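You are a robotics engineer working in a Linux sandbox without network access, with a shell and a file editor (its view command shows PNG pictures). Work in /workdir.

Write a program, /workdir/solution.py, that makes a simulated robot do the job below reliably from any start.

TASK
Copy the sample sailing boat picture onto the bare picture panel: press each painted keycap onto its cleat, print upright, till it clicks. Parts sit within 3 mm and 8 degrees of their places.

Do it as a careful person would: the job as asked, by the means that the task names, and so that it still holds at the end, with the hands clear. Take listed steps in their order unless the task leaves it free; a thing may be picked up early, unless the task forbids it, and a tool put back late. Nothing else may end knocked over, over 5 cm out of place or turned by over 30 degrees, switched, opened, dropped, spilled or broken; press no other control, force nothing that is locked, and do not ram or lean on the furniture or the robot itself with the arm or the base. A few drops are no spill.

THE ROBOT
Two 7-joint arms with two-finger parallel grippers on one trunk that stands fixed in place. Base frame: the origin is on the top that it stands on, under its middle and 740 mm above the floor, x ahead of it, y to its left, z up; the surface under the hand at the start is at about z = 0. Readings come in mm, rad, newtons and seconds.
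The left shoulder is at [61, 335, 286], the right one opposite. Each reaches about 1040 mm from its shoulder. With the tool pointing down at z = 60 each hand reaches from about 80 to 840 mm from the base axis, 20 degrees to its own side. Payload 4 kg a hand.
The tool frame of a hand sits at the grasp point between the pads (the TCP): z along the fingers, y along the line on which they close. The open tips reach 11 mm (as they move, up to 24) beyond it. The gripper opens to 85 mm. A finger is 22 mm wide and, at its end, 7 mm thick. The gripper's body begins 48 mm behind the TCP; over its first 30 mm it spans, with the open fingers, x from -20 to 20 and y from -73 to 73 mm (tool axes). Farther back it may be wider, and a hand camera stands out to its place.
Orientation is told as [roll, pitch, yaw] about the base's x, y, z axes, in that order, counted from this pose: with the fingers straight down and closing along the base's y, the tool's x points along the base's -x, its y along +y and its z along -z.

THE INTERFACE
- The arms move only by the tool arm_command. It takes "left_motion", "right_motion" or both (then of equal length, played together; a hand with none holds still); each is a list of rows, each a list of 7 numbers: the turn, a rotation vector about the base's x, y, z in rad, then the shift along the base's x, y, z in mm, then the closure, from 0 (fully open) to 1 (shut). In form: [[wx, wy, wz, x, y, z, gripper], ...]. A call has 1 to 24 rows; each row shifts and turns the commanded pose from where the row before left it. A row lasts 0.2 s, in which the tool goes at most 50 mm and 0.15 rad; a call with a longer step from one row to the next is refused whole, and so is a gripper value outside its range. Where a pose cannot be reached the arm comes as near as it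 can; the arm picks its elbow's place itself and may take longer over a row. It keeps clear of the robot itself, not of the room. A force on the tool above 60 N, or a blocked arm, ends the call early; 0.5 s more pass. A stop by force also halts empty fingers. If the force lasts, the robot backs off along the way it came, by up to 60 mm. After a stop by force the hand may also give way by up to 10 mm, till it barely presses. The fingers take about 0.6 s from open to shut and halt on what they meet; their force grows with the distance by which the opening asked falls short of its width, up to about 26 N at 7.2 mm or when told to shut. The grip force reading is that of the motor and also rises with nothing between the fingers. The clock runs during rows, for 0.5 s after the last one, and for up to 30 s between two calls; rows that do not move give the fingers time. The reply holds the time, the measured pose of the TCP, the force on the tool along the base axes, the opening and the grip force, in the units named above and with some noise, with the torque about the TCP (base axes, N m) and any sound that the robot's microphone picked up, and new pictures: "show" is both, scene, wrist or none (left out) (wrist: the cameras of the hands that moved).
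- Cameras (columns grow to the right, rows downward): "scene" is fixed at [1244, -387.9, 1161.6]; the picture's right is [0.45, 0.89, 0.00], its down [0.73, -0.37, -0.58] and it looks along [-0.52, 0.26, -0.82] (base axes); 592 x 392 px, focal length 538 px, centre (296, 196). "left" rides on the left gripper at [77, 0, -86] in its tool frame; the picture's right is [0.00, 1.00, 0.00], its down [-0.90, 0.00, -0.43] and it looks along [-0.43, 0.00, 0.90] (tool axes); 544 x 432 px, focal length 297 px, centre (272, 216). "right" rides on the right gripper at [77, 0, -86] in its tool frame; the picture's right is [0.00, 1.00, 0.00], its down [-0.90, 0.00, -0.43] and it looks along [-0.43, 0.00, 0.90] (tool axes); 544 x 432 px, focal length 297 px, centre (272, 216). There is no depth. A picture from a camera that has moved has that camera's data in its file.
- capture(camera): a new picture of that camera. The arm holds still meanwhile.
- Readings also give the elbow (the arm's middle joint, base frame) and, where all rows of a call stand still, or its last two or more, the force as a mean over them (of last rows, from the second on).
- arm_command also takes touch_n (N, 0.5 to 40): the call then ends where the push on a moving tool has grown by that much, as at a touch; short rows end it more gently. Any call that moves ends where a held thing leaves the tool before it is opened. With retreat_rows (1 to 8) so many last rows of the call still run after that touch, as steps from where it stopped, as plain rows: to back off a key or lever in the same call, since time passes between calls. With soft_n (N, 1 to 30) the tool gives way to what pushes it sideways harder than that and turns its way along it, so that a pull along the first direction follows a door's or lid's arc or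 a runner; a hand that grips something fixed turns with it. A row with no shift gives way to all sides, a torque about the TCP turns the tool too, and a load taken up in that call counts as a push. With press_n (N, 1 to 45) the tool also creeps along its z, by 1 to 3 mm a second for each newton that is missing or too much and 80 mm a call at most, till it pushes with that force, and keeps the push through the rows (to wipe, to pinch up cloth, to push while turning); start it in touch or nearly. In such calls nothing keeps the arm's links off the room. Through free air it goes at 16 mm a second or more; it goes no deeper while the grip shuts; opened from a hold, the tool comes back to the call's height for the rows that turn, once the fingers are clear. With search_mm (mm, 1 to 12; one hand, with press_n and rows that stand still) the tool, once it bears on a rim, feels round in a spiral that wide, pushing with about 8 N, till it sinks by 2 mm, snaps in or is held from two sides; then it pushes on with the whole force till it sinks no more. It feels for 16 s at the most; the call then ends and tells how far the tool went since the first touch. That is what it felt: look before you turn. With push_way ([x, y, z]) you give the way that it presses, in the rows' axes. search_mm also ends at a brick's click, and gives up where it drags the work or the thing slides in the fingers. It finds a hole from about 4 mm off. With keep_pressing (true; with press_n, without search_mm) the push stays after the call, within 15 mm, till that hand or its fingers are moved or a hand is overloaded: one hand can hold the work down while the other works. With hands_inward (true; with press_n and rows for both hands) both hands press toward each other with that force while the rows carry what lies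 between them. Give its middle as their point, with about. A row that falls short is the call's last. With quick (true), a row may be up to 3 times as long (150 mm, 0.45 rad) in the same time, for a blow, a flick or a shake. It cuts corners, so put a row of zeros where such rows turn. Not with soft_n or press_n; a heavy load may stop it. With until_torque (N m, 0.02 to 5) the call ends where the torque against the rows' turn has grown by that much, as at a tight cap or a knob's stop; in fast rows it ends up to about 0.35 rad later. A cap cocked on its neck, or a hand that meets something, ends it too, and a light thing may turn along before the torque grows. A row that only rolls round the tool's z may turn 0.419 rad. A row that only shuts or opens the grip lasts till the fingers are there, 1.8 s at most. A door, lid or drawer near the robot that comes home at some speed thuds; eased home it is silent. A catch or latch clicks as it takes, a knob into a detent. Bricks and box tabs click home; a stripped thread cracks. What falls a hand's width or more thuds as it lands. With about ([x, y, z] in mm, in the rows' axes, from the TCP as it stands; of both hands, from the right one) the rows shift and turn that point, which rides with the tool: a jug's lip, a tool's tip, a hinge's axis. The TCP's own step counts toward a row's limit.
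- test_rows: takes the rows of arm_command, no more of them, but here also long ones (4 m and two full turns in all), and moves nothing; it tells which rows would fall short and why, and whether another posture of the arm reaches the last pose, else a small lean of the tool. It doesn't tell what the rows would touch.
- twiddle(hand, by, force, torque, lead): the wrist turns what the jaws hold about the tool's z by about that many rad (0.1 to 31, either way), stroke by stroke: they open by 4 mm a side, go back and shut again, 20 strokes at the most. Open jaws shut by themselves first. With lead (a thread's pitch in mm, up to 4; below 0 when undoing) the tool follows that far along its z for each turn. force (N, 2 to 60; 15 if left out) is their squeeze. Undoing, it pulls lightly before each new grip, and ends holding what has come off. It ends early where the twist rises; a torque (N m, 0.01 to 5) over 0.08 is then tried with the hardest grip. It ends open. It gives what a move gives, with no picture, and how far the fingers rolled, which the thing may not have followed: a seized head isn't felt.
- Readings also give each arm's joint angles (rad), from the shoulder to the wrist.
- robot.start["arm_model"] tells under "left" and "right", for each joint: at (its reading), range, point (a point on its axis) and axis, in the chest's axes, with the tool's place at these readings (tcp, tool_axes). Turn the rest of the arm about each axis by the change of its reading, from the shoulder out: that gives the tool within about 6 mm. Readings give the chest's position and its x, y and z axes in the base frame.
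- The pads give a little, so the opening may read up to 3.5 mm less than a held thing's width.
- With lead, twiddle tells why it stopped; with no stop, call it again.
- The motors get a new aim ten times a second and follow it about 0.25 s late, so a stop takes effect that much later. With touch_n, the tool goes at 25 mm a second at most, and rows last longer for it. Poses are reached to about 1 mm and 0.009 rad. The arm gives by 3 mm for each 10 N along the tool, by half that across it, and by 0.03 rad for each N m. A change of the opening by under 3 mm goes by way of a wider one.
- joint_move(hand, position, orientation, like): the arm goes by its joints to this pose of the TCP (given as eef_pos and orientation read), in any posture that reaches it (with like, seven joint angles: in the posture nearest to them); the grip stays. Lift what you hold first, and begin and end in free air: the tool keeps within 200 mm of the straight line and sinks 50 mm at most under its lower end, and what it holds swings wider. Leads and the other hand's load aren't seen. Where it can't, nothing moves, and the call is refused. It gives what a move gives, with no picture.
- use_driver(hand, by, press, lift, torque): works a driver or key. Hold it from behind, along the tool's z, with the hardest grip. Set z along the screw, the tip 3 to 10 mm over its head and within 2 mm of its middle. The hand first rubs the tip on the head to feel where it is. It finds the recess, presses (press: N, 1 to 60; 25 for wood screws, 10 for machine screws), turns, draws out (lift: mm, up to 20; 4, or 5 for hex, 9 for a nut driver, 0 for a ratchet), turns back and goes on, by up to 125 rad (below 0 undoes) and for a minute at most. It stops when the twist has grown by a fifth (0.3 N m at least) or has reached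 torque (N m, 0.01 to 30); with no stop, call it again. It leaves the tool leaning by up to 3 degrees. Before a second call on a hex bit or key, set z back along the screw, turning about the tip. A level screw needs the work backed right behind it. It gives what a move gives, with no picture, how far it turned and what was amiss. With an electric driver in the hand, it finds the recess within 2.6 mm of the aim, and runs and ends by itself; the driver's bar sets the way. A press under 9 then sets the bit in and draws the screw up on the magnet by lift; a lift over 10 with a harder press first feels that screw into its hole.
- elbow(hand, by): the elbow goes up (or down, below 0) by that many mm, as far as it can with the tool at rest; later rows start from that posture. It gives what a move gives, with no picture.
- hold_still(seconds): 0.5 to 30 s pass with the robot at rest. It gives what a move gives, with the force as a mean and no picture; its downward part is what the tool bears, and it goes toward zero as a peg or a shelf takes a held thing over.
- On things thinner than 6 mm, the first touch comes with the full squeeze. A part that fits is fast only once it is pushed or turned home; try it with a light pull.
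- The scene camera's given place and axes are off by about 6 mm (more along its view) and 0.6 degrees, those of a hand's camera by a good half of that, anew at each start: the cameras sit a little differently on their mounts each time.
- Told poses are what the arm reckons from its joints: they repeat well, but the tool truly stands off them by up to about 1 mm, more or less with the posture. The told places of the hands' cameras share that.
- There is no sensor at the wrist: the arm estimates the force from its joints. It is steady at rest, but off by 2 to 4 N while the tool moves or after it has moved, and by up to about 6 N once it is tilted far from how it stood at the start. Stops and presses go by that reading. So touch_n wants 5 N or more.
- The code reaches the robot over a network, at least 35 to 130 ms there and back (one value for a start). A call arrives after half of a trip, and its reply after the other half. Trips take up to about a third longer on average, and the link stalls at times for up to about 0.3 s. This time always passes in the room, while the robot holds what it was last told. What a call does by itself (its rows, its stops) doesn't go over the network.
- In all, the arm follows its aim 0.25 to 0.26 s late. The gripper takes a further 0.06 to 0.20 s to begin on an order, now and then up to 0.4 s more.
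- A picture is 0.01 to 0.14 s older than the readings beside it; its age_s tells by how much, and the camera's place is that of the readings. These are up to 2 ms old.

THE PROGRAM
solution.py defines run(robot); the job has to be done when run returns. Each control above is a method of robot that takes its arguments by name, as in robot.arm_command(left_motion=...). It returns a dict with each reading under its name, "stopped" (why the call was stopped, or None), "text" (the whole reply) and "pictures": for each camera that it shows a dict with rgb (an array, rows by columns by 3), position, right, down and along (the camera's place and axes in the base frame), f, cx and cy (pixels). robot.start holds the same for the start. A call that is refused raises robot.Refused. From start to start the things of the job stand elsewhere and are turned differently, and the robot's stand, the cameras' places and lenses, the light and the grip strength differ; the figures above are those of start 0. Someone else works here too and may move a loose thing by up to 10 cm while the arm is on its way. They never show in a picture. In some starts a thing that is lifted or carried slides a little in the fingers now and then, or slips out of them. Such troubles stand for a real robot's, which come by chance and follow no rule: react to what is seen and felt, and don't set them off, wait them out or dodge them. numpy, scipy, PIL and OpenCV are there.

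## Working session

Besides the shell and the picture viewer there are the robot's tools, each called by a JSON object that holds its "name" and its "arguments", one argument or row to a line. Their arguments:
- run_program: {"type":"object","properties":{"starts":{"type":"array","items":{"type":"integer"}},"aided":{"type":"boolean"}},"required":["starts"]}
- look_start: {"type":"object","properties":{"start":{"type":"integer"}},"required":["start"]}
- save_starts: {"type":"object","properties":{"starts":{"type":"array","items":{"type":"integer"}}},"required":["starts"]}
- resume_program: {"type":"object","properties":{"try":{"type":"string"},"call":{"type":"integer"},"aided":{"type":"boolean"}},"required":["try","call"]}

Start 0 reads:
clock: 0.0
left_eef_pos: [442.8, 124.1, 335.1]
left_orientation: [0.002, 0.0, 0.0]
left_contact_force: [0.0, 0.0, 0.0]
left_moment: [0.0, 0.0, 0.0]
left_opening: 85.1
left_grip_force: 0.3
left_joint angles: [0.218, 0.326, -0.393, 1.401, 0.124, 1.44, 2.534]
left_elbow: [191.0, 307.1, 685.1]
right_eef_pos: [466.9, -278.5, 252.5]
right_orientation: [0.002, 0.0, -0.001]
right_contact_force: [0.0, 0.0, 0.0]
right_moment: [0.0, 0.0, 0.0]
right_opening: 85.1
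right_grip_force: 0.1
right_joint angles: [-0.539, 0.459, -0.965, 1.667, 0.396, 1.227, 2.625]
right_elbow: [212.1, -430.0, 665.0]
chest position: [0.0, -0.1, 285.8]
chest axes: [[1.0, 0.0, 0.0], [0.0, 1.0, 0.0], [0.0, 0.0, 1.0]]
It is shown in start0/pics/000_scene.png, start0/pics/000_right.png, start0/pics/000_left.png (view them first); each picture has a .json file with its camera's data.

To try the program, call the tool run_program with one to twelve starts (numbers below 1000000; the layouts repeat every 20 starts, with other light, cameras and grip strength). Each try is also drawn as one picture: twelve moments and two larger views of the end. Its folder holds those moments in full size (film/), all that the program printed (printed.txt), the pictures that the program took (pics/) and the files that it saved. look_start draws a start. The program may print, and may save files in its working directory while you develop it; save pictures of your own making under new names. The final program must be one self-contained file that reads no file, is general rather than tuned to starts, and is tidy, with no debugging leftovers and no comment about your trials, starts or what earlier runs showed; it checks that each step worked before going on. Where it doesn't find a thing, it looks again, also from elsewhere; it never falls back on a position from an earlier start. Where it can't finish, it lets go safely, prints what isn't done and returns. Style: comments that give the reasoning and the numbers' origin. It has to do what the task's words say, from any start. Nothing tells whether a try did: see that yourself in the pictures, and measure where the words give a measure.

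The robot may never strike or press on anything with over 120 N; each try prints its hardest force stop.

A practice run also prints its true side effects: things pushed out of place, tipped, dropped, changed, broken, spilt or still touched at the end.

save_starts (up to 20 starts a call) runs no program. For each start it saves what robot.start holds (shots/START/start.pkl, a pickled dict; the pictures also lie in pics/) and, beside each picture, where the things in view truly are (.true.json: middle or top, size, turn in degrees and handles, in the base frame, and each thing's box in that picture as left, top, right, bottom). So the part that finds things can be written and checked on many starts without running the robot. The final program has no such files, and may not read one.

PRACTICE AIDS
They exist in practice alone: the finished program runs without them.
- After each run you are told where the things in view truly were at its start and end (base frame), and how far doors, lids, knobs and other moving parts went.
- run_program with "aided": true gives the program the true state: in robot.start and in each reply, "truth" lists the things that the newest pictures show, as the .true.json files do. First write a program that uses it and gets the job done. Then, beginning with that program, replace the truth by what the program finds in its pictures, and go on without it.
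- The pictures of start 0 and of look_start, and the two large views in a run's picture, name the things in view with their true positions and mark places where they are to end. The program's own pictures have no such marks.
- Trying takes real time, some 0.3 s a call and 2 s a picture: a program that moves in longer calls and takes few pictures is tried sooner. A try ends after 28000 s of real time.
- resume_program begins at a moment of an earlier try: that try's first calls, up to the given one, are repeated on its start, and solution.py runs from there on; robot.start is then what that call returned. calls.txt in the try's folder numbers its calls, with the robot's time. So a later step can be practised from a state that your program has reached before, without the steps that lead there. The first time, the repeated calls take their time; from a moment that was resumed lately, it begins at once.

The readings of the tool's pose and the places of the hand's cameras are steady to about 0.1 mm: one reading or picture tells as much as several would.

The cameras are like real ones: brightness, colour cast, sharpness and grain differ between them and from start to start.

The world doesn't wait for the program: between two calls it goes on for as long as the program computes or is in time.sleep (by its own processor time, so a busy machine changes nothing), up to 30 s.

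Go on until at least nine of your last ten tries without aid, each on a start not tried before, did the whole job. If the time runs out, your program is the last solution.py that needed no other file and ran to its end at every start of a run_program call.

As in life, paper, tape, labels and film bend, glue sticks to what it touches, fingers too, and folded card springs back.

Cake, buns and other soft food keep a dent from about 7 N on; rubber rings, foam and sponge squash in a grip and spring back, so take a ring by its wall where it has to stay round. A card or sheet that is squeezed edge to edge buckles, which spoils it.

```bash
cd /workdir; ls -laR . | head -50; for f in start0/pics/*.json; do echo $f; cat $f; echo; done; nproc; free -g
```

```text
.:
total 16
drwxr-xr-x  4 agent agent 4096 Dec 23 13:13 .
drwxr-xr-x 22 root  root  4096 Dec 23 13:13 ..
drwxr-xr-x  2 agent agent 4096 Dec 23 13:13 pics
drwxr-xr-x  3 agent agent 4096 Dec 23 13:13 start0

./pics:
total 8
drwxr-xr-x 2 agent agent 4096 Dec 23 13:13 .
drwxr-xr-x 4 agent agent 4096 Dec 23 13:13 ..

./start0:
total 12
drwxr-xr-x 3 agent agent 4096 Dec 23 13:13 .
drwxr-xr-x 4 agent agent 4096 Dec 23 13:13 ..
drwxr-xr-x 2 agent agent 4096 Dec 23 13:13 pics

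./start0/pics:
total 1164
drwxr-xr-x 2 agent agent   4096 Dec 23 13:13 .
drwxr-xr-x 3 agent agent   4096 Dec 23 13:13 ..
-rw-r--r-- 1 agent agent    186 Jan  1  1970 000_left.json
-rw-r--r-- 1 agent agent 392993 Jan  1  1970 000_left.png
-rw-r--r-- 1 agent agent    192 Jan  1  1970 000_right.json
-rw-r--r-- 1 agent agent 360740 Jan  1  1970 000_right.png
-rw-r--r-- 1 agent agent    196 Jan  1  1970 000_scene.json
-rw-r--r-- 1 agent agent 413110 Jan  1  1970 000_scene.png
start0/pics/000_left.json
{"position": [366.9, 124.4, 422.0], "right": [0.0017, 1.0, 0.0025], "down": [0.9029, -0.0026, 0.43], "along": [0.43, 0.0015, -0.9029], "f": 297.2, "cx": 272.0, "cy": 216.0, "age_s": 0.1}
start0/pics/000_right.json
{"position": [390.2, -277.9, 339.2], "right": [0.0034, 1.0, 0.0027], "down": [0.9031, -0.0042, 0.4296], "along": [0.4296, 0.0009, -0.9031], "f": 297.2, "cx": 272.0, "cy": 216.0, "age_s": 0.11}
start0/pics/000_scene.json
{"position": [1244.0, -387.9, 1161.6], "right": [0.4472, 0.8944, 0.0], "down": [0.7307, -0.3654, -0.5768], "along": [-0.5159, 0.258, -0.8169], "f": 538.5, "cx": 296.0, "cy": 196.0, "age_s": 0.094}
2
               total        used        free      shared  buff/cache   available
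Mem:               3           0           3           0           0           3
Swap:              0           0           0
```

View /workdir/start0/pics/000_scene.png

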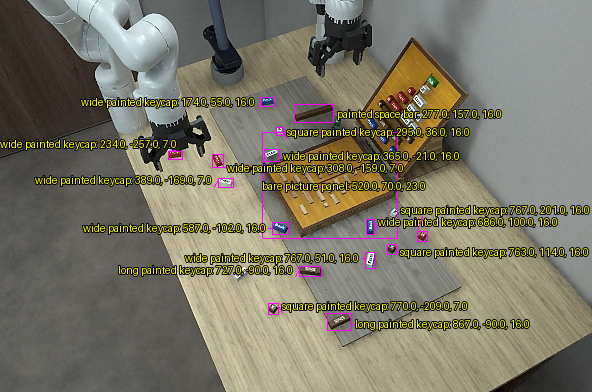

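View /workdir/start0/pics/000_right.png

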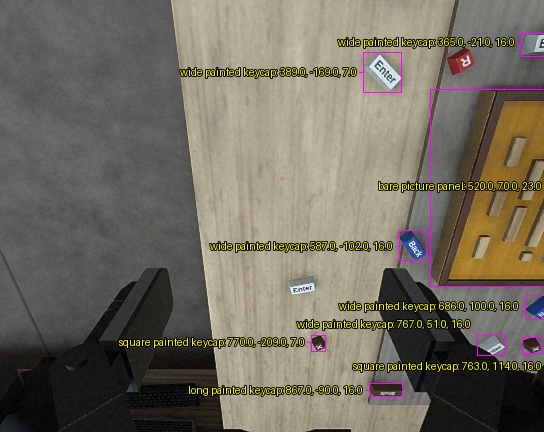

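View /workdir/start0/pics/000_left.png

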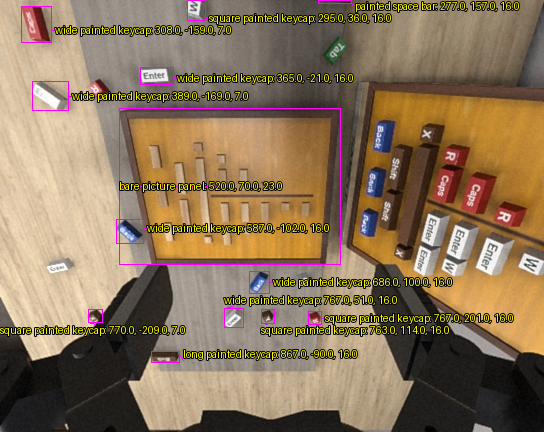

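{"name": "save_starts", "arguments": {
  "starts": [0,1,2,3,4,5,6,7,8,9,10,11,12,13,14,15,16,17,18,19]
}}

```text
shots/0: start.pkl, pics/000_scene.true.json, pics/000_right.true.json, pics/000_left.true.json
shots/1: start.pkl, pics/000_scene.true.json, pics/000_right.true.json, pics/000_left.true.json
shots/2: start.pkl, pics/000_scene.true.json, pics/000_right.true.json, pics/000_left.true.json
shots/3: start.pkl, pics/000_scene.true.json, pics/000_right.true.json, pics/000_left.true.json
shots/4: start.pkl, pics/000_scene.true.json, pics/000_right.true.json, pics/000_left.true.json
shots/5: start.pkl, pics/000_scene.true.json, pics/000_right.true.json, pics/000_left.true.json
shots/6: start.pkl, pics/000_scene.true.json, pics/000_right.true.json, pics/000_left.true.json
shots/7: start.pkl, pics/000_scene.true.json, pics/000_right.true.json, pics/000_left.true.json
shots/8: start.pkl, pics/000_scene.true.json, pics/000_right.true.json, pics/000_left.true.json
shots/9: start.pkl, pics/000_scene.true.json, pics/000_right.true.json, pics/000_left.true.json
shots/10: start.pkl, pics/000_scene.true.json, pics/000_right.true.json, pics/000_left.true.json
shots/11: start.pkl, pics/000_scene.true.json, pics/000_right.true.json, pics/000_left.true.json
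shots/12: start.pkl, pics/000_scene.true.json, pics/000_right.true.json, pics/000_left.true.json
shots/13: start.pkl, pics/000_scene.true.json, pics/000_right.true.json, pics/000_left.true.json
shots/14: start.pkl, pics/000_scene.true.json, pics/000_right.true.json, pics/000_left.true.json
shots/15: start.pkl, pics/000_scene.true.json, pics/000_right.true.json, pics/000_left.true.json
shots/16: start.pkl, pics/000_scene.true.json, pics/000_right.true.json, pics/000_left.true.json
shots/17: start.pkl, pics/000_scene.true.json, pics/000_right.true.json, pics/000_left.true.json
shots/18: start.pkl, pics/000_scene.true.json, pics/000_right.true.json, pics/000_left.true.json
shots/19: start.pkl, pics/000_scene.true.json, pics/000_right.true.json, pics/000_left.true.json
```

{"name": "look_start", "arguments": {
  "start": 1
}}

```text
clock: 0.0
left_eef_pos: [443.8, 123.0, 270.5]
left_orientation: [0.002, -0.002, 0.0]
left_contact_force: [0.0, 0.0, 0.0]
left_moment: [0.0, 0.0, 0.0]
left_opening: 85.3
left_grip_force: 0.1
left_joint angles: [0.066, 0.405, -0.62, 1.552, 0.244, 1.262, 2.419]
left_elbow: [223.2, 326.1, 674.2]
right_eef_pos: [415.3, -197.4, 354.4]
right_orientation: [0.0, 0.0, 0.0]
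right_contact_force: [0.0, 0.0, 0.0]
right_moment: [0.0, 0.0, 0.0]
right_opening: 85.3
right_grip_force: 0.1
right_joint angles: [-0.515, 0.38, -1.251, 1.504, 0.361, 1.515, 2.409]
right_elbow: [185.9, -412.9, 678.9]
chest position: [0.0, -0.1, 285.8]
chest axes: [[1.0, -0.0002, 0.0], [0.0002, 1.0, 0.0], [0.0, 0.0, 1.0]]
pictures: runs/002_start1/pics/000_scene.png, runs/002_start1/pics/000_right.png, runs/002_start1/pics/000_left.png
```

```bash
cd /workdir; ls -R shots/0 runs; cat shots/0/pics/000_scene.true.json; echo; python3 -c "
import pickle
d=pickle.load(open('shots/0/start.pkl','rb'))
for k,v in d.items():
    if k!='pictures': print(k,':',v)
for k,v in d['pictures'].items():
    print(k,{a:(b if a!='rgb' else b.shape) for a,b in v.items()})
"; python3 -c "import cv2,scipy,numpy,sys;print(cv2.__version__,scipy.__version__,numpy.__version__,sys.version)"; pip list 2>/dev/null; which gcc g++ cc clang
```

```text
runs:
002_start1

runs/002_start1:
pics

runs/002_start1/pics:
000_left.json
000_left.png
000_right.json
000_right.png
000_scene.json
000_scene.png

shots/0:
pics
start.pkl

shots/0/pics:
000_left.json
000_left.png
000_left.true.json
000_right.json
000_right.png
000_right.true.json
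000_scene.json
000_scene.png
000_scene.true.json
{"time_s": 0.0, "things": [{"name": "bare picture panel", "centre": [520.0, 70.0, 23.0], "size": [230.0, 276.0, 28.0], "yaw": 0.0, "tilt": 0, "foot_top_z": [9.0, 37.0], "box": [262, 132, 397, 238]}, {"name": "wide painted keycap", "centre": [587.0, -102.0, 16.0], "size": [37.0, 18.0, 13.0], "yaw": 38.0, "tilt": 0, "foot_top_z": [9.0, 22.0], "box": [272, 222, 288, 234]}, {"name": "wide painted keycap", "centre": [174.0, 55.0, 16.0], "size": [37.0, 18.0, 13.0], "yaw": 75.0, "tilt": 0, "foot_top_z": [9.0, 22.0], "box": [261, 97, 274, 106]}, {"name": "wide painted keycap", "centre": [686.0, 100.0, 16.0], "size": [37.0, 18.0, 13.0], "yaw": 149.0, "tilt": 0, "foot_top_z": [9.0, 22.0], "box": [366, 219, 374, 234]}, {"name": "long painted keycap", "centre": [867.0, -90.0, 16.0], "size": [51.0, 18.0, 13.0], "yaw": -90.0, "tilt": 0, "foot_top_z": [9.0, 22.0], "box": [327, 313, 351, 330]}, {"name": "long painted keycap", "centre": [727.0, -90.0, 16.0], "size": [51.0, 18.0, 13.0], "yaw": -123.0, "tilt": 0, "foot_top_z": [9.0, 22.0], "box": [299, 266, 321, 276]}, {"name": "painted space bar", "centre": [277.0, 157.0, 16.0], "size": [118.0, 18.0, 13.0], "yaw": -95.0, "tilt": 0, "foot_top_z": [9.0, 22.0], "box": [294, 104, 333, 122]}, {"name": "square painted keycap", "centre": [763.0, 114.0, 16.0], "size": [18.0, 18.0, 13.0], "yaw": 27.0, "tilt": 0, "foot_top_z": [9.0, 22.0], "box": [387, 244, 396, 254]}, {"name": "square painted keycap", "centre": [770.0, -209.0, 7.0], "size": [18.0, 18.0, 13.0], "yaw": 28.0, "tilt": 0, "foot_top_z": [0.0, 13.0], "box": [268, 303, 278, 314]}, {"name": "wide painted keycap", "centre": [389.0, -169.0, 7.0], "size": [37.0, 18.0, 13.0], "yaw": 50.0, "tilt": 0, "foot_top_z": [0.0, 13.0], "box": [218, 178, 233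, 187]}, {"name": "wide painted keycap", "centre": [767.0, 51.0, 16.0], "size": [37.0, 18.0, 13.0], "yaw": 139.0, "tilt": 0, "foot_top_z": [9.0, 22.0], "box": [365, 252, 375, 268]}, {"name": "wide painted keycap", "centre": [308.0, -159.0, 7.0], "size": [37.0, 18.0, 13.0], "yaw": 179.0, "tilt": 0, "foot_top_z": [0.0, 13.0], "box": [212, 154, 223, 167]}, {"name": "square painted keycap", "centre": [767.0, 201.0, 16.0], "size": [18.0, 18.0, 13.0], "yaw": -153.0, "tilt": 0, "foot_top_z": [9.0, 22.0], "box": [417, 231, 427, 241]}, {"name": "wide painted keycap", "centre": [365.0, -21.0, 16.0], "size": [37.0, 18.0, 13.0], "yaw": 93.0, "tilt": 0, "foot_top_z": [9.0, 22.0], "box": [264, 149, 279, 161]}, {"name": "square painted keycap", "centre": [295.0, 36.0, 16.0], "size": [18.0, 18.0, 13.0], "yaw": 165.0, "tilt": 0, "foot_top_z": [9.0, 22.0], "box": [276, 127, 283, 135]}, {"name": "wide painted keycap", "centre": [234.0, -257.0, 7.0], "size": [37.0, 18.0, 13.0], "yaw": 73.0, "tilt": 0, "foot_top_z": [0.0, 13.0], "box": [168, 151, 182, 159]}]}
stopped : None
text : clock: 0.0
left_eef_pos: [442.8, 124.1, 335.1]
left_orientation: [0.002, 0.0, 0.0]
left_contact_force: [0.0, 0.0, 0.0]
left_moment: [0.0, 0.0, 0.0]
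left_opening: 85.1
left_grip_force: 0.3
left_joint angles: [0.218, 0.326, -0.393, 1.401, 0.124, 1.44, 2.534]
left_elbow: [191.0, 307.1, 685.1]
right_eef_pos: [466.9, -278.5, 252.5]
right_orientation: [0.002, 0.0, -0.001]
right_contact_force: [0.0, 0.0, 0.0]
right_moment: [0.0, 0.0, 0.0]
right_opening: 85.1
right_grip_force: 0.1
right_joint angles: [-0.539, 0.459, -0.965, 1.667, 0.396, 1.227, 2.625]
right_elbow: [212.1, -430.0, 665.0]
chest position: [0.0, -0.1, 285.8]
chest axes: [[1.0, 0.0, 0.0], [0.0, 1.0, 0.0], [0.0, 0.0, 1.0]]
clock : 0.0
left_eef_pos : [442.8, 124.1, 335.1]
left_orientation : [0.002, 0.0, 0.0]
left_contact_force : [0.0, 0.0, 0.0]
left_moment : [0.0, 0.0, 0.0]
left_opening : 85.1
left_grip_force : 0.3
left_joint angles : [0.218, 0.326, -0.393, 1.401, 0.124, 1.44, 2.534]
left_elbow : [191.0, 307.1, 685.1]
right_eef_pos : [466.9, -278.5, 252.5]
right_orientation : [0.002, 0.0, -0.001]
right_contact_force : [0.0, 0.0, 0.0]
right_moment : [0.0, 0.0, 0.0]
right_opening : 85.1
right_grip_force : 0.1
right_joint angles : [-0.539, 0.459, -0.965, 1.667, 0.396, 1.227, 2.625]
right_elbow : [212.1, -430.0, 665.0]
chest position : [0.0, -0.1, 285.8]
chest axes : [[1.0, 0.0, 0.0], [0.0, 1.0, 0.0], [0.0, 0.0, 1.0]]
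arm_model : {'left': {'at': [0.21729, 0.32585, -0.392, 1.40115, 0.12444, 1.43937, 2.53474], 'range': [[-3.05433, 3.05433], [-2.19911, 2.19911], [-3.05433, 3.05433], [0.03491, 2.53073], [-3.05433, 3.05433], [-2.04204, 2.04204], [-3.05433, 3.05433]], 'point': [[60.0, 330.0, -128.3], [61.2, 335.2, 0.0], [128.3, 327.0, 199.3], [190.5, 307.2, 399.4], [356.7, 184.1, 372.8], [442.8, 124.0, 358.9], [442.8, 124.0, 191.4]], 'axis': [[0.0, 0.0, -1.0], [0.2156, 0.9765, 0.0], [0.3125, -0.069, 0.9474], [0.5527, 0.8244, -0.1223], [0.8142, -0.5654, -0.1315], [0.5705, 0.8213, 0.0008], [0.0001, 0.0009, -1.0]], 'slides': [False, False, False, False, False, False, False], 'tcp': [442.8, 124.2, 49.4], 'tool_axes': [[-1.0, 0.0002, -0.0001], [0.0002, 1.0, 0.0009], [0.0001, 0.0009, -1.0]]}, 'right': {'at': [-0.53931, 0.4585, -0.96552, 1.66644, 0.39567, 1.22784, 2.62532], 'range': [[-3.05433, 3.05433], [-2.19911, 2.19911], [-3.05433, 3.05433], [0.03491, 2.53073], [-3.05433, 3.05433], [-2.04204, 2.04204], [-3.05433, 3.05433]], 'point': [[60.0, -330.0, -128.3], [57.2, -334.6, 0.0], [133.9, -387.9, 188.7], [211.6, -430.2, 379.7], [380.3, -328.1, 311.9], [467.1, -278.9, 276.3], [466.9, -278.6, 108.8]], 'axis': [[0.0, 0.0, 1.0], [0.5135, 0.8581, 0.0], [-0.3797, 0.2273, -0.8967], [-0.3406, 0.8669, 0.3639], [-0.8199, -0.4633, 0.3363], [-0.4916, 0.8708, 0.001], [0.0005, -0.0009, 1.0]], 'slides': [False, False, False, False, False, False, False], 'tcp': [466.8, -278.4, -33.2], 'tool_axes': [[-1.0, 0.0022, 0.0005], [0.0022, 1.0, 0.0009], [-0.0005, 0.0009, -1.0]]}}
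scene {'position': array([1244. , -387.9, 1161.6]), 'right': array([0.4472, 0.8944, 0.    ]), 'down': array([ 0.7307, -0.3654, -0.5768]), 'along': array([-0.5159,  0.258 , -0.8169]), 'f': 538.5, 'cx': 296.0, 'cy': 196.0, 'age_s': 0.094, 'rgb': (392, 592, 3)}
right {'position': array([ 390.2, -277.9,  339.2]), 'right': array([0.0034, 1.    , 0.0027]), 'down': array([ 0.9031, -0.0042,  0.4296]), 'along': array([ 4.296e-01,  9.000e-04, -9.031e-01]), 'f': 297.2, 'cx': 272.0, 'cy': 216.0, 'age_s': 0.11, 'rgb': (432, 544, 3)}
left {'position': array([366.9, 124.4, 422. ]), 'right': array([0.0017, 1.    , 0.0025]), 'down': array([ 0.9029, -0.0026,  0.43  ]), 'along': array([ 0.43  ,  0.0015, -0.9029]), 'f': 297.2, 'cx': 272.0, 'cy': 216.0, 'age_s': 0.1, 'rgb': (432, 544, 3)}
4.12.0 1.16.1 2.3.5 3.13.15 (main, Aug  5 2026, 12:25:43) [GCC 15.3.0]which: no gcc in (/usr/local/sbin:/usr/local/bin:/usr/sbin:/usr/bin:/sbin:/bin)
which: no g++ in (/usr/local/sbin:/usr/local/bin:/usr/sbin:/usr/bin:/sbin:/bin)
which: no cc in (/usr/local/sbin:/usr/local/bin:/usr/sbin:/usr/bin:/sbin:/bin)
which: no clang in (/usr/local/sbin:/usr/local/bin:/usr/sbin:/usr/bin:/sbin:/bin)
```

View /workdir/runs/002_start1/pics/000_scene.png

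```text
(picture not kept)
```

View /workdir/runs/002_start1/pics/000_left.png

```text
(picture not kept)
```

```bash
cd /workdir; cat > survey.py <<'E'
import pickle,json,numpy as np,cv2
for s in range(20):
    T={}
    for c in ['scene','left','right']:
        th=json.load(open(f'shots/{s}/pics/000_{c}.true.json'))['things']
        for t in th: T[(t['name'],tuple(t['centre']))]=t
    d=pickle.load(open(f'shots/{s}/start.pkl','rb'))
    print('== start',s,len(T),d['left_eef_pos'],d['right_eef_pos'],d['chest position'],[ (p['f'],p['rgb'].shape) for p in d['pictures'].values()], d['pictures']['scene']['position'])
    for t in T.values():
        if t['tilt'] or 'keycap' not in t['name']:
            print('   ',{k:v for k,v in t.items() if k!='box'})
ims=[pickle.load(open(f'shots/{s}/start.pkl','rb'))['pictures']['scene']['rgb'] for s in range(20)]
for k in range(5):
    a=[cv2.resize(i,(888,588),interpolation=cv2.INTER_CUBIC) for i in ims[4*k:4*k+4]]
    cv2.imwrite(f'pics/scenes{k}.png',np.vstack([np.hstack(a[:2]),np.hstack(a[2:])])[...,::-1])
E
python3 survey.py
```

```text
== start 0 16 [442.8, 124.1, 335.1] [466.9, -278.5, 252.5] [0.0, -0.1, 285.8] [(538.5, (392, 592, 3)), (297.2, (432, 544, 3)), (297.2, (432, 544, 3))] [1244.  -387.9 1161.6]
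    {'name': 'bare picture panel', 'centre': [520.0, 70.0, 23.0], 'size': [230.0, 276.0, 28.0], 'yaw': 0.0, 'tilt': 0, 'foot_top_z': [9.0, 37.0]}
    {'name': 'painted space bar', 'centre': [277.0, 157.0, 16.0], 'size': [118.0, 18.0, 13.0], 'yaw': -95.0, 'tilt': 0, 'foot_top_z': [9.0, 22.0]}
== start 1 16 [443.8, 123.0, 270.5] [415.3, -197.4, 354.4] [0.0, -0.1, 285.8] [(519.9, (392, 592, 3)), (297.2, (432, 544, 3)), (297.2, (432, 544, 3))] [1007.4 -335.5  871.3]
    {'name': 'bare picture panel', 'centre': [527.0, 66.0, 23.0], 'size': [230.0, 276.0, 28.0], 'yaw': 0.0, 'tilt': 0, 'foot_top_z': [9.0, 37.0]}
    {'name': 'wide painted keycap', 'centre': [408.0, -118.0, 15.0], 'size': [37.0, 18.0, 13.0], 'yaw': -85.0, 'tilt': 28, 'foot_top_z': [0.0, 29.0]}
    {'name': 'long painted keycap', 'centre': [719.0, -126.0, 13.0], 'size': [51.0, 18.0, 13.0], 'yaw': -97.0, 'tilt': 14, 'foot_top_z': [0.0, 25.0]}
    {'name': 'painted space bar', 'centre': [214.0, -133.0, 13.0], 'size': [118.0, 18.0, 13.0], 'yaw': -81.0, 'tilt': 7, 'foot_top_z': [0.0, 27.0]}
    {'name': 'square painted keycap', 'centre': [526.0, -122.0, 12.0], 'size': [18.0, 18.0, 13.0], 'yaw': -141.0, 'tilt': 28, 'foot_top_z': [0.0, 24.0]}
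    {'name': 'wide painted keycap', 'centre': [570.0, -128.0, 12.0], 'size': [37.0, 18.0, 13.0], 'yaw': 119.0, 'tilt': 15, 'foot_top_z': [0.0, 24.0]}
== start 2 16 [426.9, 171.0, 327.9] [413.5, -201.3, 284.9] [0.0, 0.1, 285.8] [(495.1, (392, 592, 3)), (297.2, (432, 544, 3)), (297.2, (432, 544, 3))] [993.9 628.2 810.7]
    {'name': 'bare picture panel', 'centre': [480.0, -70.0, 23.0], 'size': [230.0, 276.0, 28.0], 'yaw': -180.0, 'tilt': 0, 'foot_top_z': [9.0, 37.0]}
    {'name': 'painted space bar', 'centre': [757.0, -179.0, 16.0], 'size': [118.0, 18.0, 13.0], 'yaw': -114.0, 'tilt': 0, 'foot_top_z': [9.0, 22.0]}
== start 3 16 [416.9, 194.1, 345.1] [413.9, -200.1, 332.0] [-0.1, -0.1, 285.7] [(538.5, (392, 592, 3)), (297.2, (432, 544, 3)), (297.2, (432, 544, 3))] [1217.9 -376.3 1159. ]
    {'name': 'bare picture panel', 'centre': [520.0, 70.0, 23.0], 'size': [230.0, 276.0, 28.0], 'yaw': 0.0, 'tilt': 0, 'foot_top_z': [9.0, 37.0]}
    {'name': 'painted space bar', 'centre': [361.0, 113.0, 16.0], 'size': [118.0, 18.0, 13.0], 'yaw': -102.0, 'tilt': 0, 'foot_top_z': [9.0, 22.0]}
    {'name': 'square painted keycap', 'centre': [434.0, -147.0, 7.0], 'size': [18.0, 18.0, 13.0], 'yaw': -142.0, 'tilt': 180, 'foot_top_z': [0.0, 13.0]}
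== start 4 16 [430.0, 162.0, 303.2] [416.7, -193.9, 296.8] [-0.1, 0.0, 285.9] [(500.3, (392, 592, 3)), (297.2, (432, 544, 3)), (297.2, (432, 544, 3))] [1067.5  639.2  619.1]
    {'name': 'bare picture panel', 'centre': [480.0, -70.0, 23.0], 'size': [230.0, 276.0, 28.0], 'yaw': 180.0, 'tilt': 0, 'foot_top_z': [9.0, 37.0]}
    {'name': 'painted space bar', 'centre': [723.0, -58.0, 16.0], 'size': [118.0, 18.0, 13.0], 'yaw': -134.0, 'tilt': 0, 'foot_top_z': [9.0, 22.0]}
== start 5 16 [435.9, 147.4, 288.8] [476.7, -260.8, 261.8] [0.1, 0.0, 285.8] [(520.9, (392, 592, 3)), (297.2, (432, 544, 3)), (297.2, (432, 544, 3))] [1020.5 -198.3  880. ]
    {'name': 'bare picture panel', 'centre': [520.0, 70.0, 23.0], 'size': [230.0, 276.0, 28.0], 'yaw': 0.0, 'tilt': 0, 'foot_top_z': [9.0, 37.0]}
    {'name': 'painted space bar', 'centre': [256.0, 148.0, 16.0], 'size': [118.0, 18.0, 13.0], 'yaw': 138.0, 'tilt': 0, 'foot_top_z': [9.0, 22.0]}
== start 6 16 [427.5, 169.6, 267.8] [464.2, -283.9, 257.8] [-0.1, 0.0, 285.8] [(482.0, (392, 592, 3)), (297.2, (432, 544, 3)), (297.2, (432, 544, 3))] [1093.1 -602.1  611.1]
    {'name': 'bare picture panel', 'centre': [520.0, 70.0, 23.0], 'size': [230.0, 276.0, 28.0], 'yaw': 0.0, 'tilt': 0, 'foot_top_z': [9.0, 37.0]}
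    {'name': 'painted space bar', 'centre': [315.0, 187.0, 16.0], 'size': [118.0, 18.0, 13.0], 'yaw': 101.0, 'tilt': 0, 'foot_top_z': [9.0, 22.0]}
== start 7 16 [443.6, 120.6, 273.2] [464.3, -282.5, 285.1] [-0.1, 0.0, 285.6] [(538.5, (392, 592, 3)), (297.2, (432, 544, 3)), (297.2, (432, 544, 3))] [1452.5  388.9  886. ]
    {'name': 'bare picture panel', 'centre': [519.0, -71.0, 23.0], 'size': [230.0, 276.0, 28.0], 'yaw': -180.0, 'tilt': 0, 'foot_top_z': [9.0, 37.0]}
    {'name': 'wide painted keycap', 'centre': [530.0, 119.0, 12.0], 'size': [37.0, 18.0, 13.0], 'yaw': 23.0, 'tilt': 23, 'foot_top_z': [0.0, 24.0]}
    {'name': 'long painted keycap', 'centre': [236.0, 132.0, 11.0], 'size': [51.0, 18.0, 13.0], 'yaw': 68.0, 'tilt': 10, 'foot_top_z': [0.0, 22.0]}
    {'name': 'painted space bar', 'centre': [872.0, 15.0, 16.0], 'size': [118.0, 18.0, 13.0], 'yaw': -86.0, 'tilt': 0, 'foot_top_z': [9.0, 22.0]}
    {'name': 'square painted keycap', 'centre': [847.0, 145.0, 8.0], 'size': [18.0, 18.0, 13.0], 'yaw': 54.0, 'tilt': 100, 'foot_top_z': [-2.0, 18.0]}
== start 8 16 [499.2, 214.9, 272.1] [435.9, -144.6, 330.3] [-0.0, -0.1, 285.7] [(502.7, (392, 592, 3)), (297.2, (432, 544, 3)), (297.2, (432, 544, 3))] [1082.   613.8  695.2]
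    {'name': 'bare picture panel', 'centre': [530.0, -70.0, 23.0], 'size': [230.0, 276.0, 28.0], 'yaw': -180.0, 'tilt': 0, 'foot_top_z': [9.0, 37.0]}
    {'name': 'painted space bar', 'centre': [754.0, -162.0, 16.0], 'size': [118.0, 18.0, 13.0], 'yaw': -139.0, 'tilt': 0, 'foot_top_z': [9.0, 22.0]}
    {'name': 'wide painted keycap', 'centre': [511.0, 126.0, 11.0], 'size': [37.0, 18.0, 13.0], 'yaw': 29.0, 'tilt': 38, 'foot_top_z': [0.0, 21.0]}
== start 9 16 [481.7, 250.9, 260.1] [432.7, -157.3, 345.0] [-0.1, 0.1, 285.8] [(440.8, (392, 592, 3)), (297.2, (432, 544, 3)), (297.2, (432, 544, 3))] [1153.5 -246.3  733.9]
    {'name': 'bare picture panel', 'centre': [520.0, 70.0, 23.0], 'size': [230.0, 276.0, 28.0], 'yaw': 0.0, 'tilt': 0, 'foot_top_z': [9.0, 37.0]}
    {'name': 'painted space bar', 'centre': [280.0, 164.0, 16.0], 'size': [118.0, 18.0, 13.0], 'yaw': -143.0, 'tilt': 0, 'foot_top_z': [9.0, 22.0]}
== start 10 16 [448.0, 105.1, 294.9] [488.9, -237.6, 277.7] [-0.0, -0.0, 285.8] [(443.7, (392, 592, 3)), (297.2, (432, 544, 3)), (297.2, (432, 544, 3))] [1025.9 -307.7  889. ]
    {'name': 'bare picture panel', 'centre': [520.0, 70.0, 23.0], 'size': [230.0, 276.0, 28.0], 'yaw': 0.0, 'tilt': 0, 'foot_top_z': [9.0, 37.0]}
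    {'name': 'painted space bar', 'centre': [351.0, 41.0, 16.0], 'size': [118.0, 18.0, 13.0], 'yaw': 61.0, 'tilt': 0, 'foot_top_z': [9.0, 22.0]}
== start 11 16 [431.8, 157.5, 353.0] [490.3, -234.2, 272.3] [0.1, -0.1, 285.9] [(439.0, (392, 592, 3)), (297.2, (432, 544, 3)), (297.2, (432, 544, 3))] [1112.4 -309.1  827.6]
    {'name': 'bare picture panel', 'centre': [519.0, 19.0, 23.0], 'size': [230.0, 276.0, 28.0], 'yaw': -3.0, 'tilt': 0, 'foot_top_z': [9.0, 37.0]}
    {'name': 'wide painted keycap', 'centre': [307.0, -120.0, 12.0], 'size': [37.0, 18.0, 13.0], 'yaw': 98.0, 'tilt': 19, 'foot_top_z': [0.0, 25.0]}
    {'name': 'painted space bar', 'centre': [348.0, -229.0, 7.0], 'size': [118.0, 18.0, 13.0], 'yaw': -29.0, 'tilt': 0, 'foot_top_z': [0.0, 13.0]}
== start 12 16 [425.3, 174.0, 340.1] [428.5, -167.2, 259.9] [-0.1, -0.2, 285.7] [(464.1, (392, 592, 3)), (297.2, (432, 544, 3)), (297.2, (432, 544, 3))] [1036.6 -628.7  705.6]
    {'name': 'bare picture panel', 'centre': [520.0, 70.0, 23.0], 'size': [230.0, 276.0, 28.0], 'yaw': 0.0, 'tilt': 0, 'foot_top_z': [9.0, 37.0]}
    {'name': 'painted space bar', 'centre': [270.0, 155.0, 16.0], 'size': [118.0, 18.0, 13.0], 'yaw': 166.0, 'tilt': 0, 'foot_top_z': [9.0, 22.0]}
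== start 13 16 [432.2, 156.7, 300.9] [411.1, -207.0, 275.8] [0.0, -0.0, 285.8] [(489.2, (392, 592, 3)), (297.2, (432, 544, 3)), (297.2, (432, 544, 3))] [1198.   387.3  643.5]
    {'name': 'bare picture panel', 'centre': [480.0, -70.0, 23.0], 'size': [230.0, 276.0, 28.0], 'yaw': -180.0, 'tilt': 0, 'foot_top_z': [9.0, 37.0]}
    {'name': 'painted space bar', 'centre': [787.0, 35.0, 16.0], 'size': [118.0, 18.0, 13.0], 'yaw': 79.0, 'tilt': 0, 'foot_top_z': [9.0, 22.0]}
== start 14 16 [434.5, 151.0, 337.4] [432.0, -159.8, 265.5] [-0.1, 0.2, 285.8] [(523.6, (392, 592, 3)), (297.2, (432, 544, 3)), (297.2, (432, 544, 3))] [1178.1  446.2  630.7]
    {'name': 'bare picture panel', 'centre': [480.0, -70.0, 23.0], 'size': [230.0, 276.0, 28.0], 'yaw': -180.0, 'tilt': 0, 'foot_top_z': [9.0, 37.0]}
    {'name': 'painted space bar', 'centre': [740.0, -97.0, 16.0], 'size': [118.0, 18.0, 13.0], 'yaw': 45.0, 'tilt': 0, 'foot_top_z': [9.0, 22.0]}
== start 15 16 [417.2, 193.0, 312.1] [437.6, -141.3, 296.0] [-0.1, 0.1, 285.8] [(538.5, (392, 592, 3)), (297.2, (432, 544, 3)), (297.2, (432, 544, 3))] [1151.5  484.2  752.2]
    {'name': 'bare picture panel', 'centre': [530.0, -70.0, 23.0], 'size': [230.0, 276.0, 28.0], 'yaw': -180.0, 'tilt': 0, 'foot_top_z': [9.0, 37.0]}
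    {'name': 'long painted keycap', 'centre': [215.0, 127.0, 12.0], 'size': [51.0, 18.0, 13.0], 'yaw': 130.0, 'tilt': 13, 'foot_top_z': [0.0, 24.0]}
    {'name': 'painted space bar', 'centre': [777.0, 78.0, 16.0], 'size': [118.0, 18.0, 13.0], 'yaw': -75.0, 'tilt': 0, 'foot_top_z': [9.0, 22.0]}
    {'name': 'wide painted keycap', 'centre': [701.0, 128.0, 8.0], 'size': [37.0, 18.0, 13.0], 'yaw': 169.0, 'tilt': 100, 'foot_top_z': [-2.0, 18.0]}
    {'name': 'wide painted keycap', 'centre': [478.0, 128.0, 8.0], 'size': [37.0, 18.0, 13.0], 'yaw': -170.0, 'tilt': 100, 'foot_top_z': [-2.0, 18.0]}
== start 16 16 [416.4, 195.2, 280.5] [431.8, -157.9, 321.2] [0.1, -0.0, 285.8] [(538.5, (392, 592, 3)), (297.2, (432, 544, 3)), (297.2, (432, 544, 3))] [1217.5 -498.1  645.3]
    {'name': 'bare picture panel', 'centre': [520.0, 70.0, 23.0], 'size': [230.0, 276.0, 28.0], 'yaw': 0.0, 'tilt': 0, 'foot_top_z': [9.0, 37.0]}
    {'name': 'painted space bar', 'centre': [191.0, 66.0, 16.0], 'size': [118.0, 18.0, 13.0], 'yaw': 109.0, 'tilt': 0, 'foot_top_z': [9.0, 22.0]}
    {'name': 'wide painted keycap', 'centre': [371.0, -131.0, 8.0], 'size': [37.0, 18.0, 13.0], 'yaw': -14.0, 'tilt': 100, 'foot_top_z': [-2.0, 18.0]}
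== start 17 16 [424.3, 177.5, 259.7] [394.5, -236.1, 289.5] [-0.1, 0.0, 285.9] [(485.8, (392, 592, 3)), (297.2, (432, 544, 3)), (297.2, (432, 544, 3))] [-202.3  317.4  637.7]
    {'name': 'bare picture panel', 'centre': [480.0, -70.0, 23.0], 'size': [230.0, 276.0, 28.0], 'yaw': -180.0, 'tilt': 0, 'foot_top_z': [9.0, 37.0]}
    {'name': 'wide painted keycap', 'centre': [230.0, 116.0, 14.0], 'size': [37.0, 18.0, 13.0], 'yaw': 73.0, 'tilt': 22, 'foot_top_z': [0.0, 27.0]}
    {'name': 'painted space bar', 'centre': [757.0, 12.0, 16.0], 'size': [118.0, 18.0, 13.0], 'yaw': 26.0, 'tilt': 0, 'foot_top_z': [9.0, 22.0]}
== start 18 16 [449.1, 96.0, 275.5] [367.6, -275.1, 330.8] [-0.0, 0.1, 285.8] [(485.3, (392, 592, 3)), (297.2, (432, 544, 3)), (297.2, (432, 544, 3))] [1113.  -483.4  715.3]
    {'name': 'bare picture panel', 'centre': [520.0, 70.0, 23.0], 'size': [230.0, 276.0, 28.0], 'yaw': 0.0, 'tilt': 0, 'foot_top_z': [9.0, 37.0]}
    {'name': 'painted space bar', 'centre': [308.0, 110.0, 16.0], 'size': [118.0, 18.0, 13.0], 'yaw': 6.0, 'tilt': 0, 'foot_top_z': [9.0, 22.0]}
== start 19 16 [415.2, 197.8, 343.7] [434.9, -149.6, 299.7] [0.2, -0.0, 285.9] [(465.4, (392, 592, 3)), (297.2, (432, 544, 3)), (297.2, (432, 544, 3))] [977.5 467.4 906.8]
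    {'name': 'bare picture panel', 'centre': [530.0, -70.0, 23.0], 'size': [230.0, 276.0, 28.0], 'yaw': 180.0, 'tilt': 0, 'foot_top_z': [9.0, 37.0]}
    {'name': 'painted space bar', 'centre': [874.0, -70.0, 16.0], 'size': [118.0, 18.0, 13.0], 'yaw': 87.0, 'tilt': 0, 'foot_top_z': [9.0, 22.0]}
```

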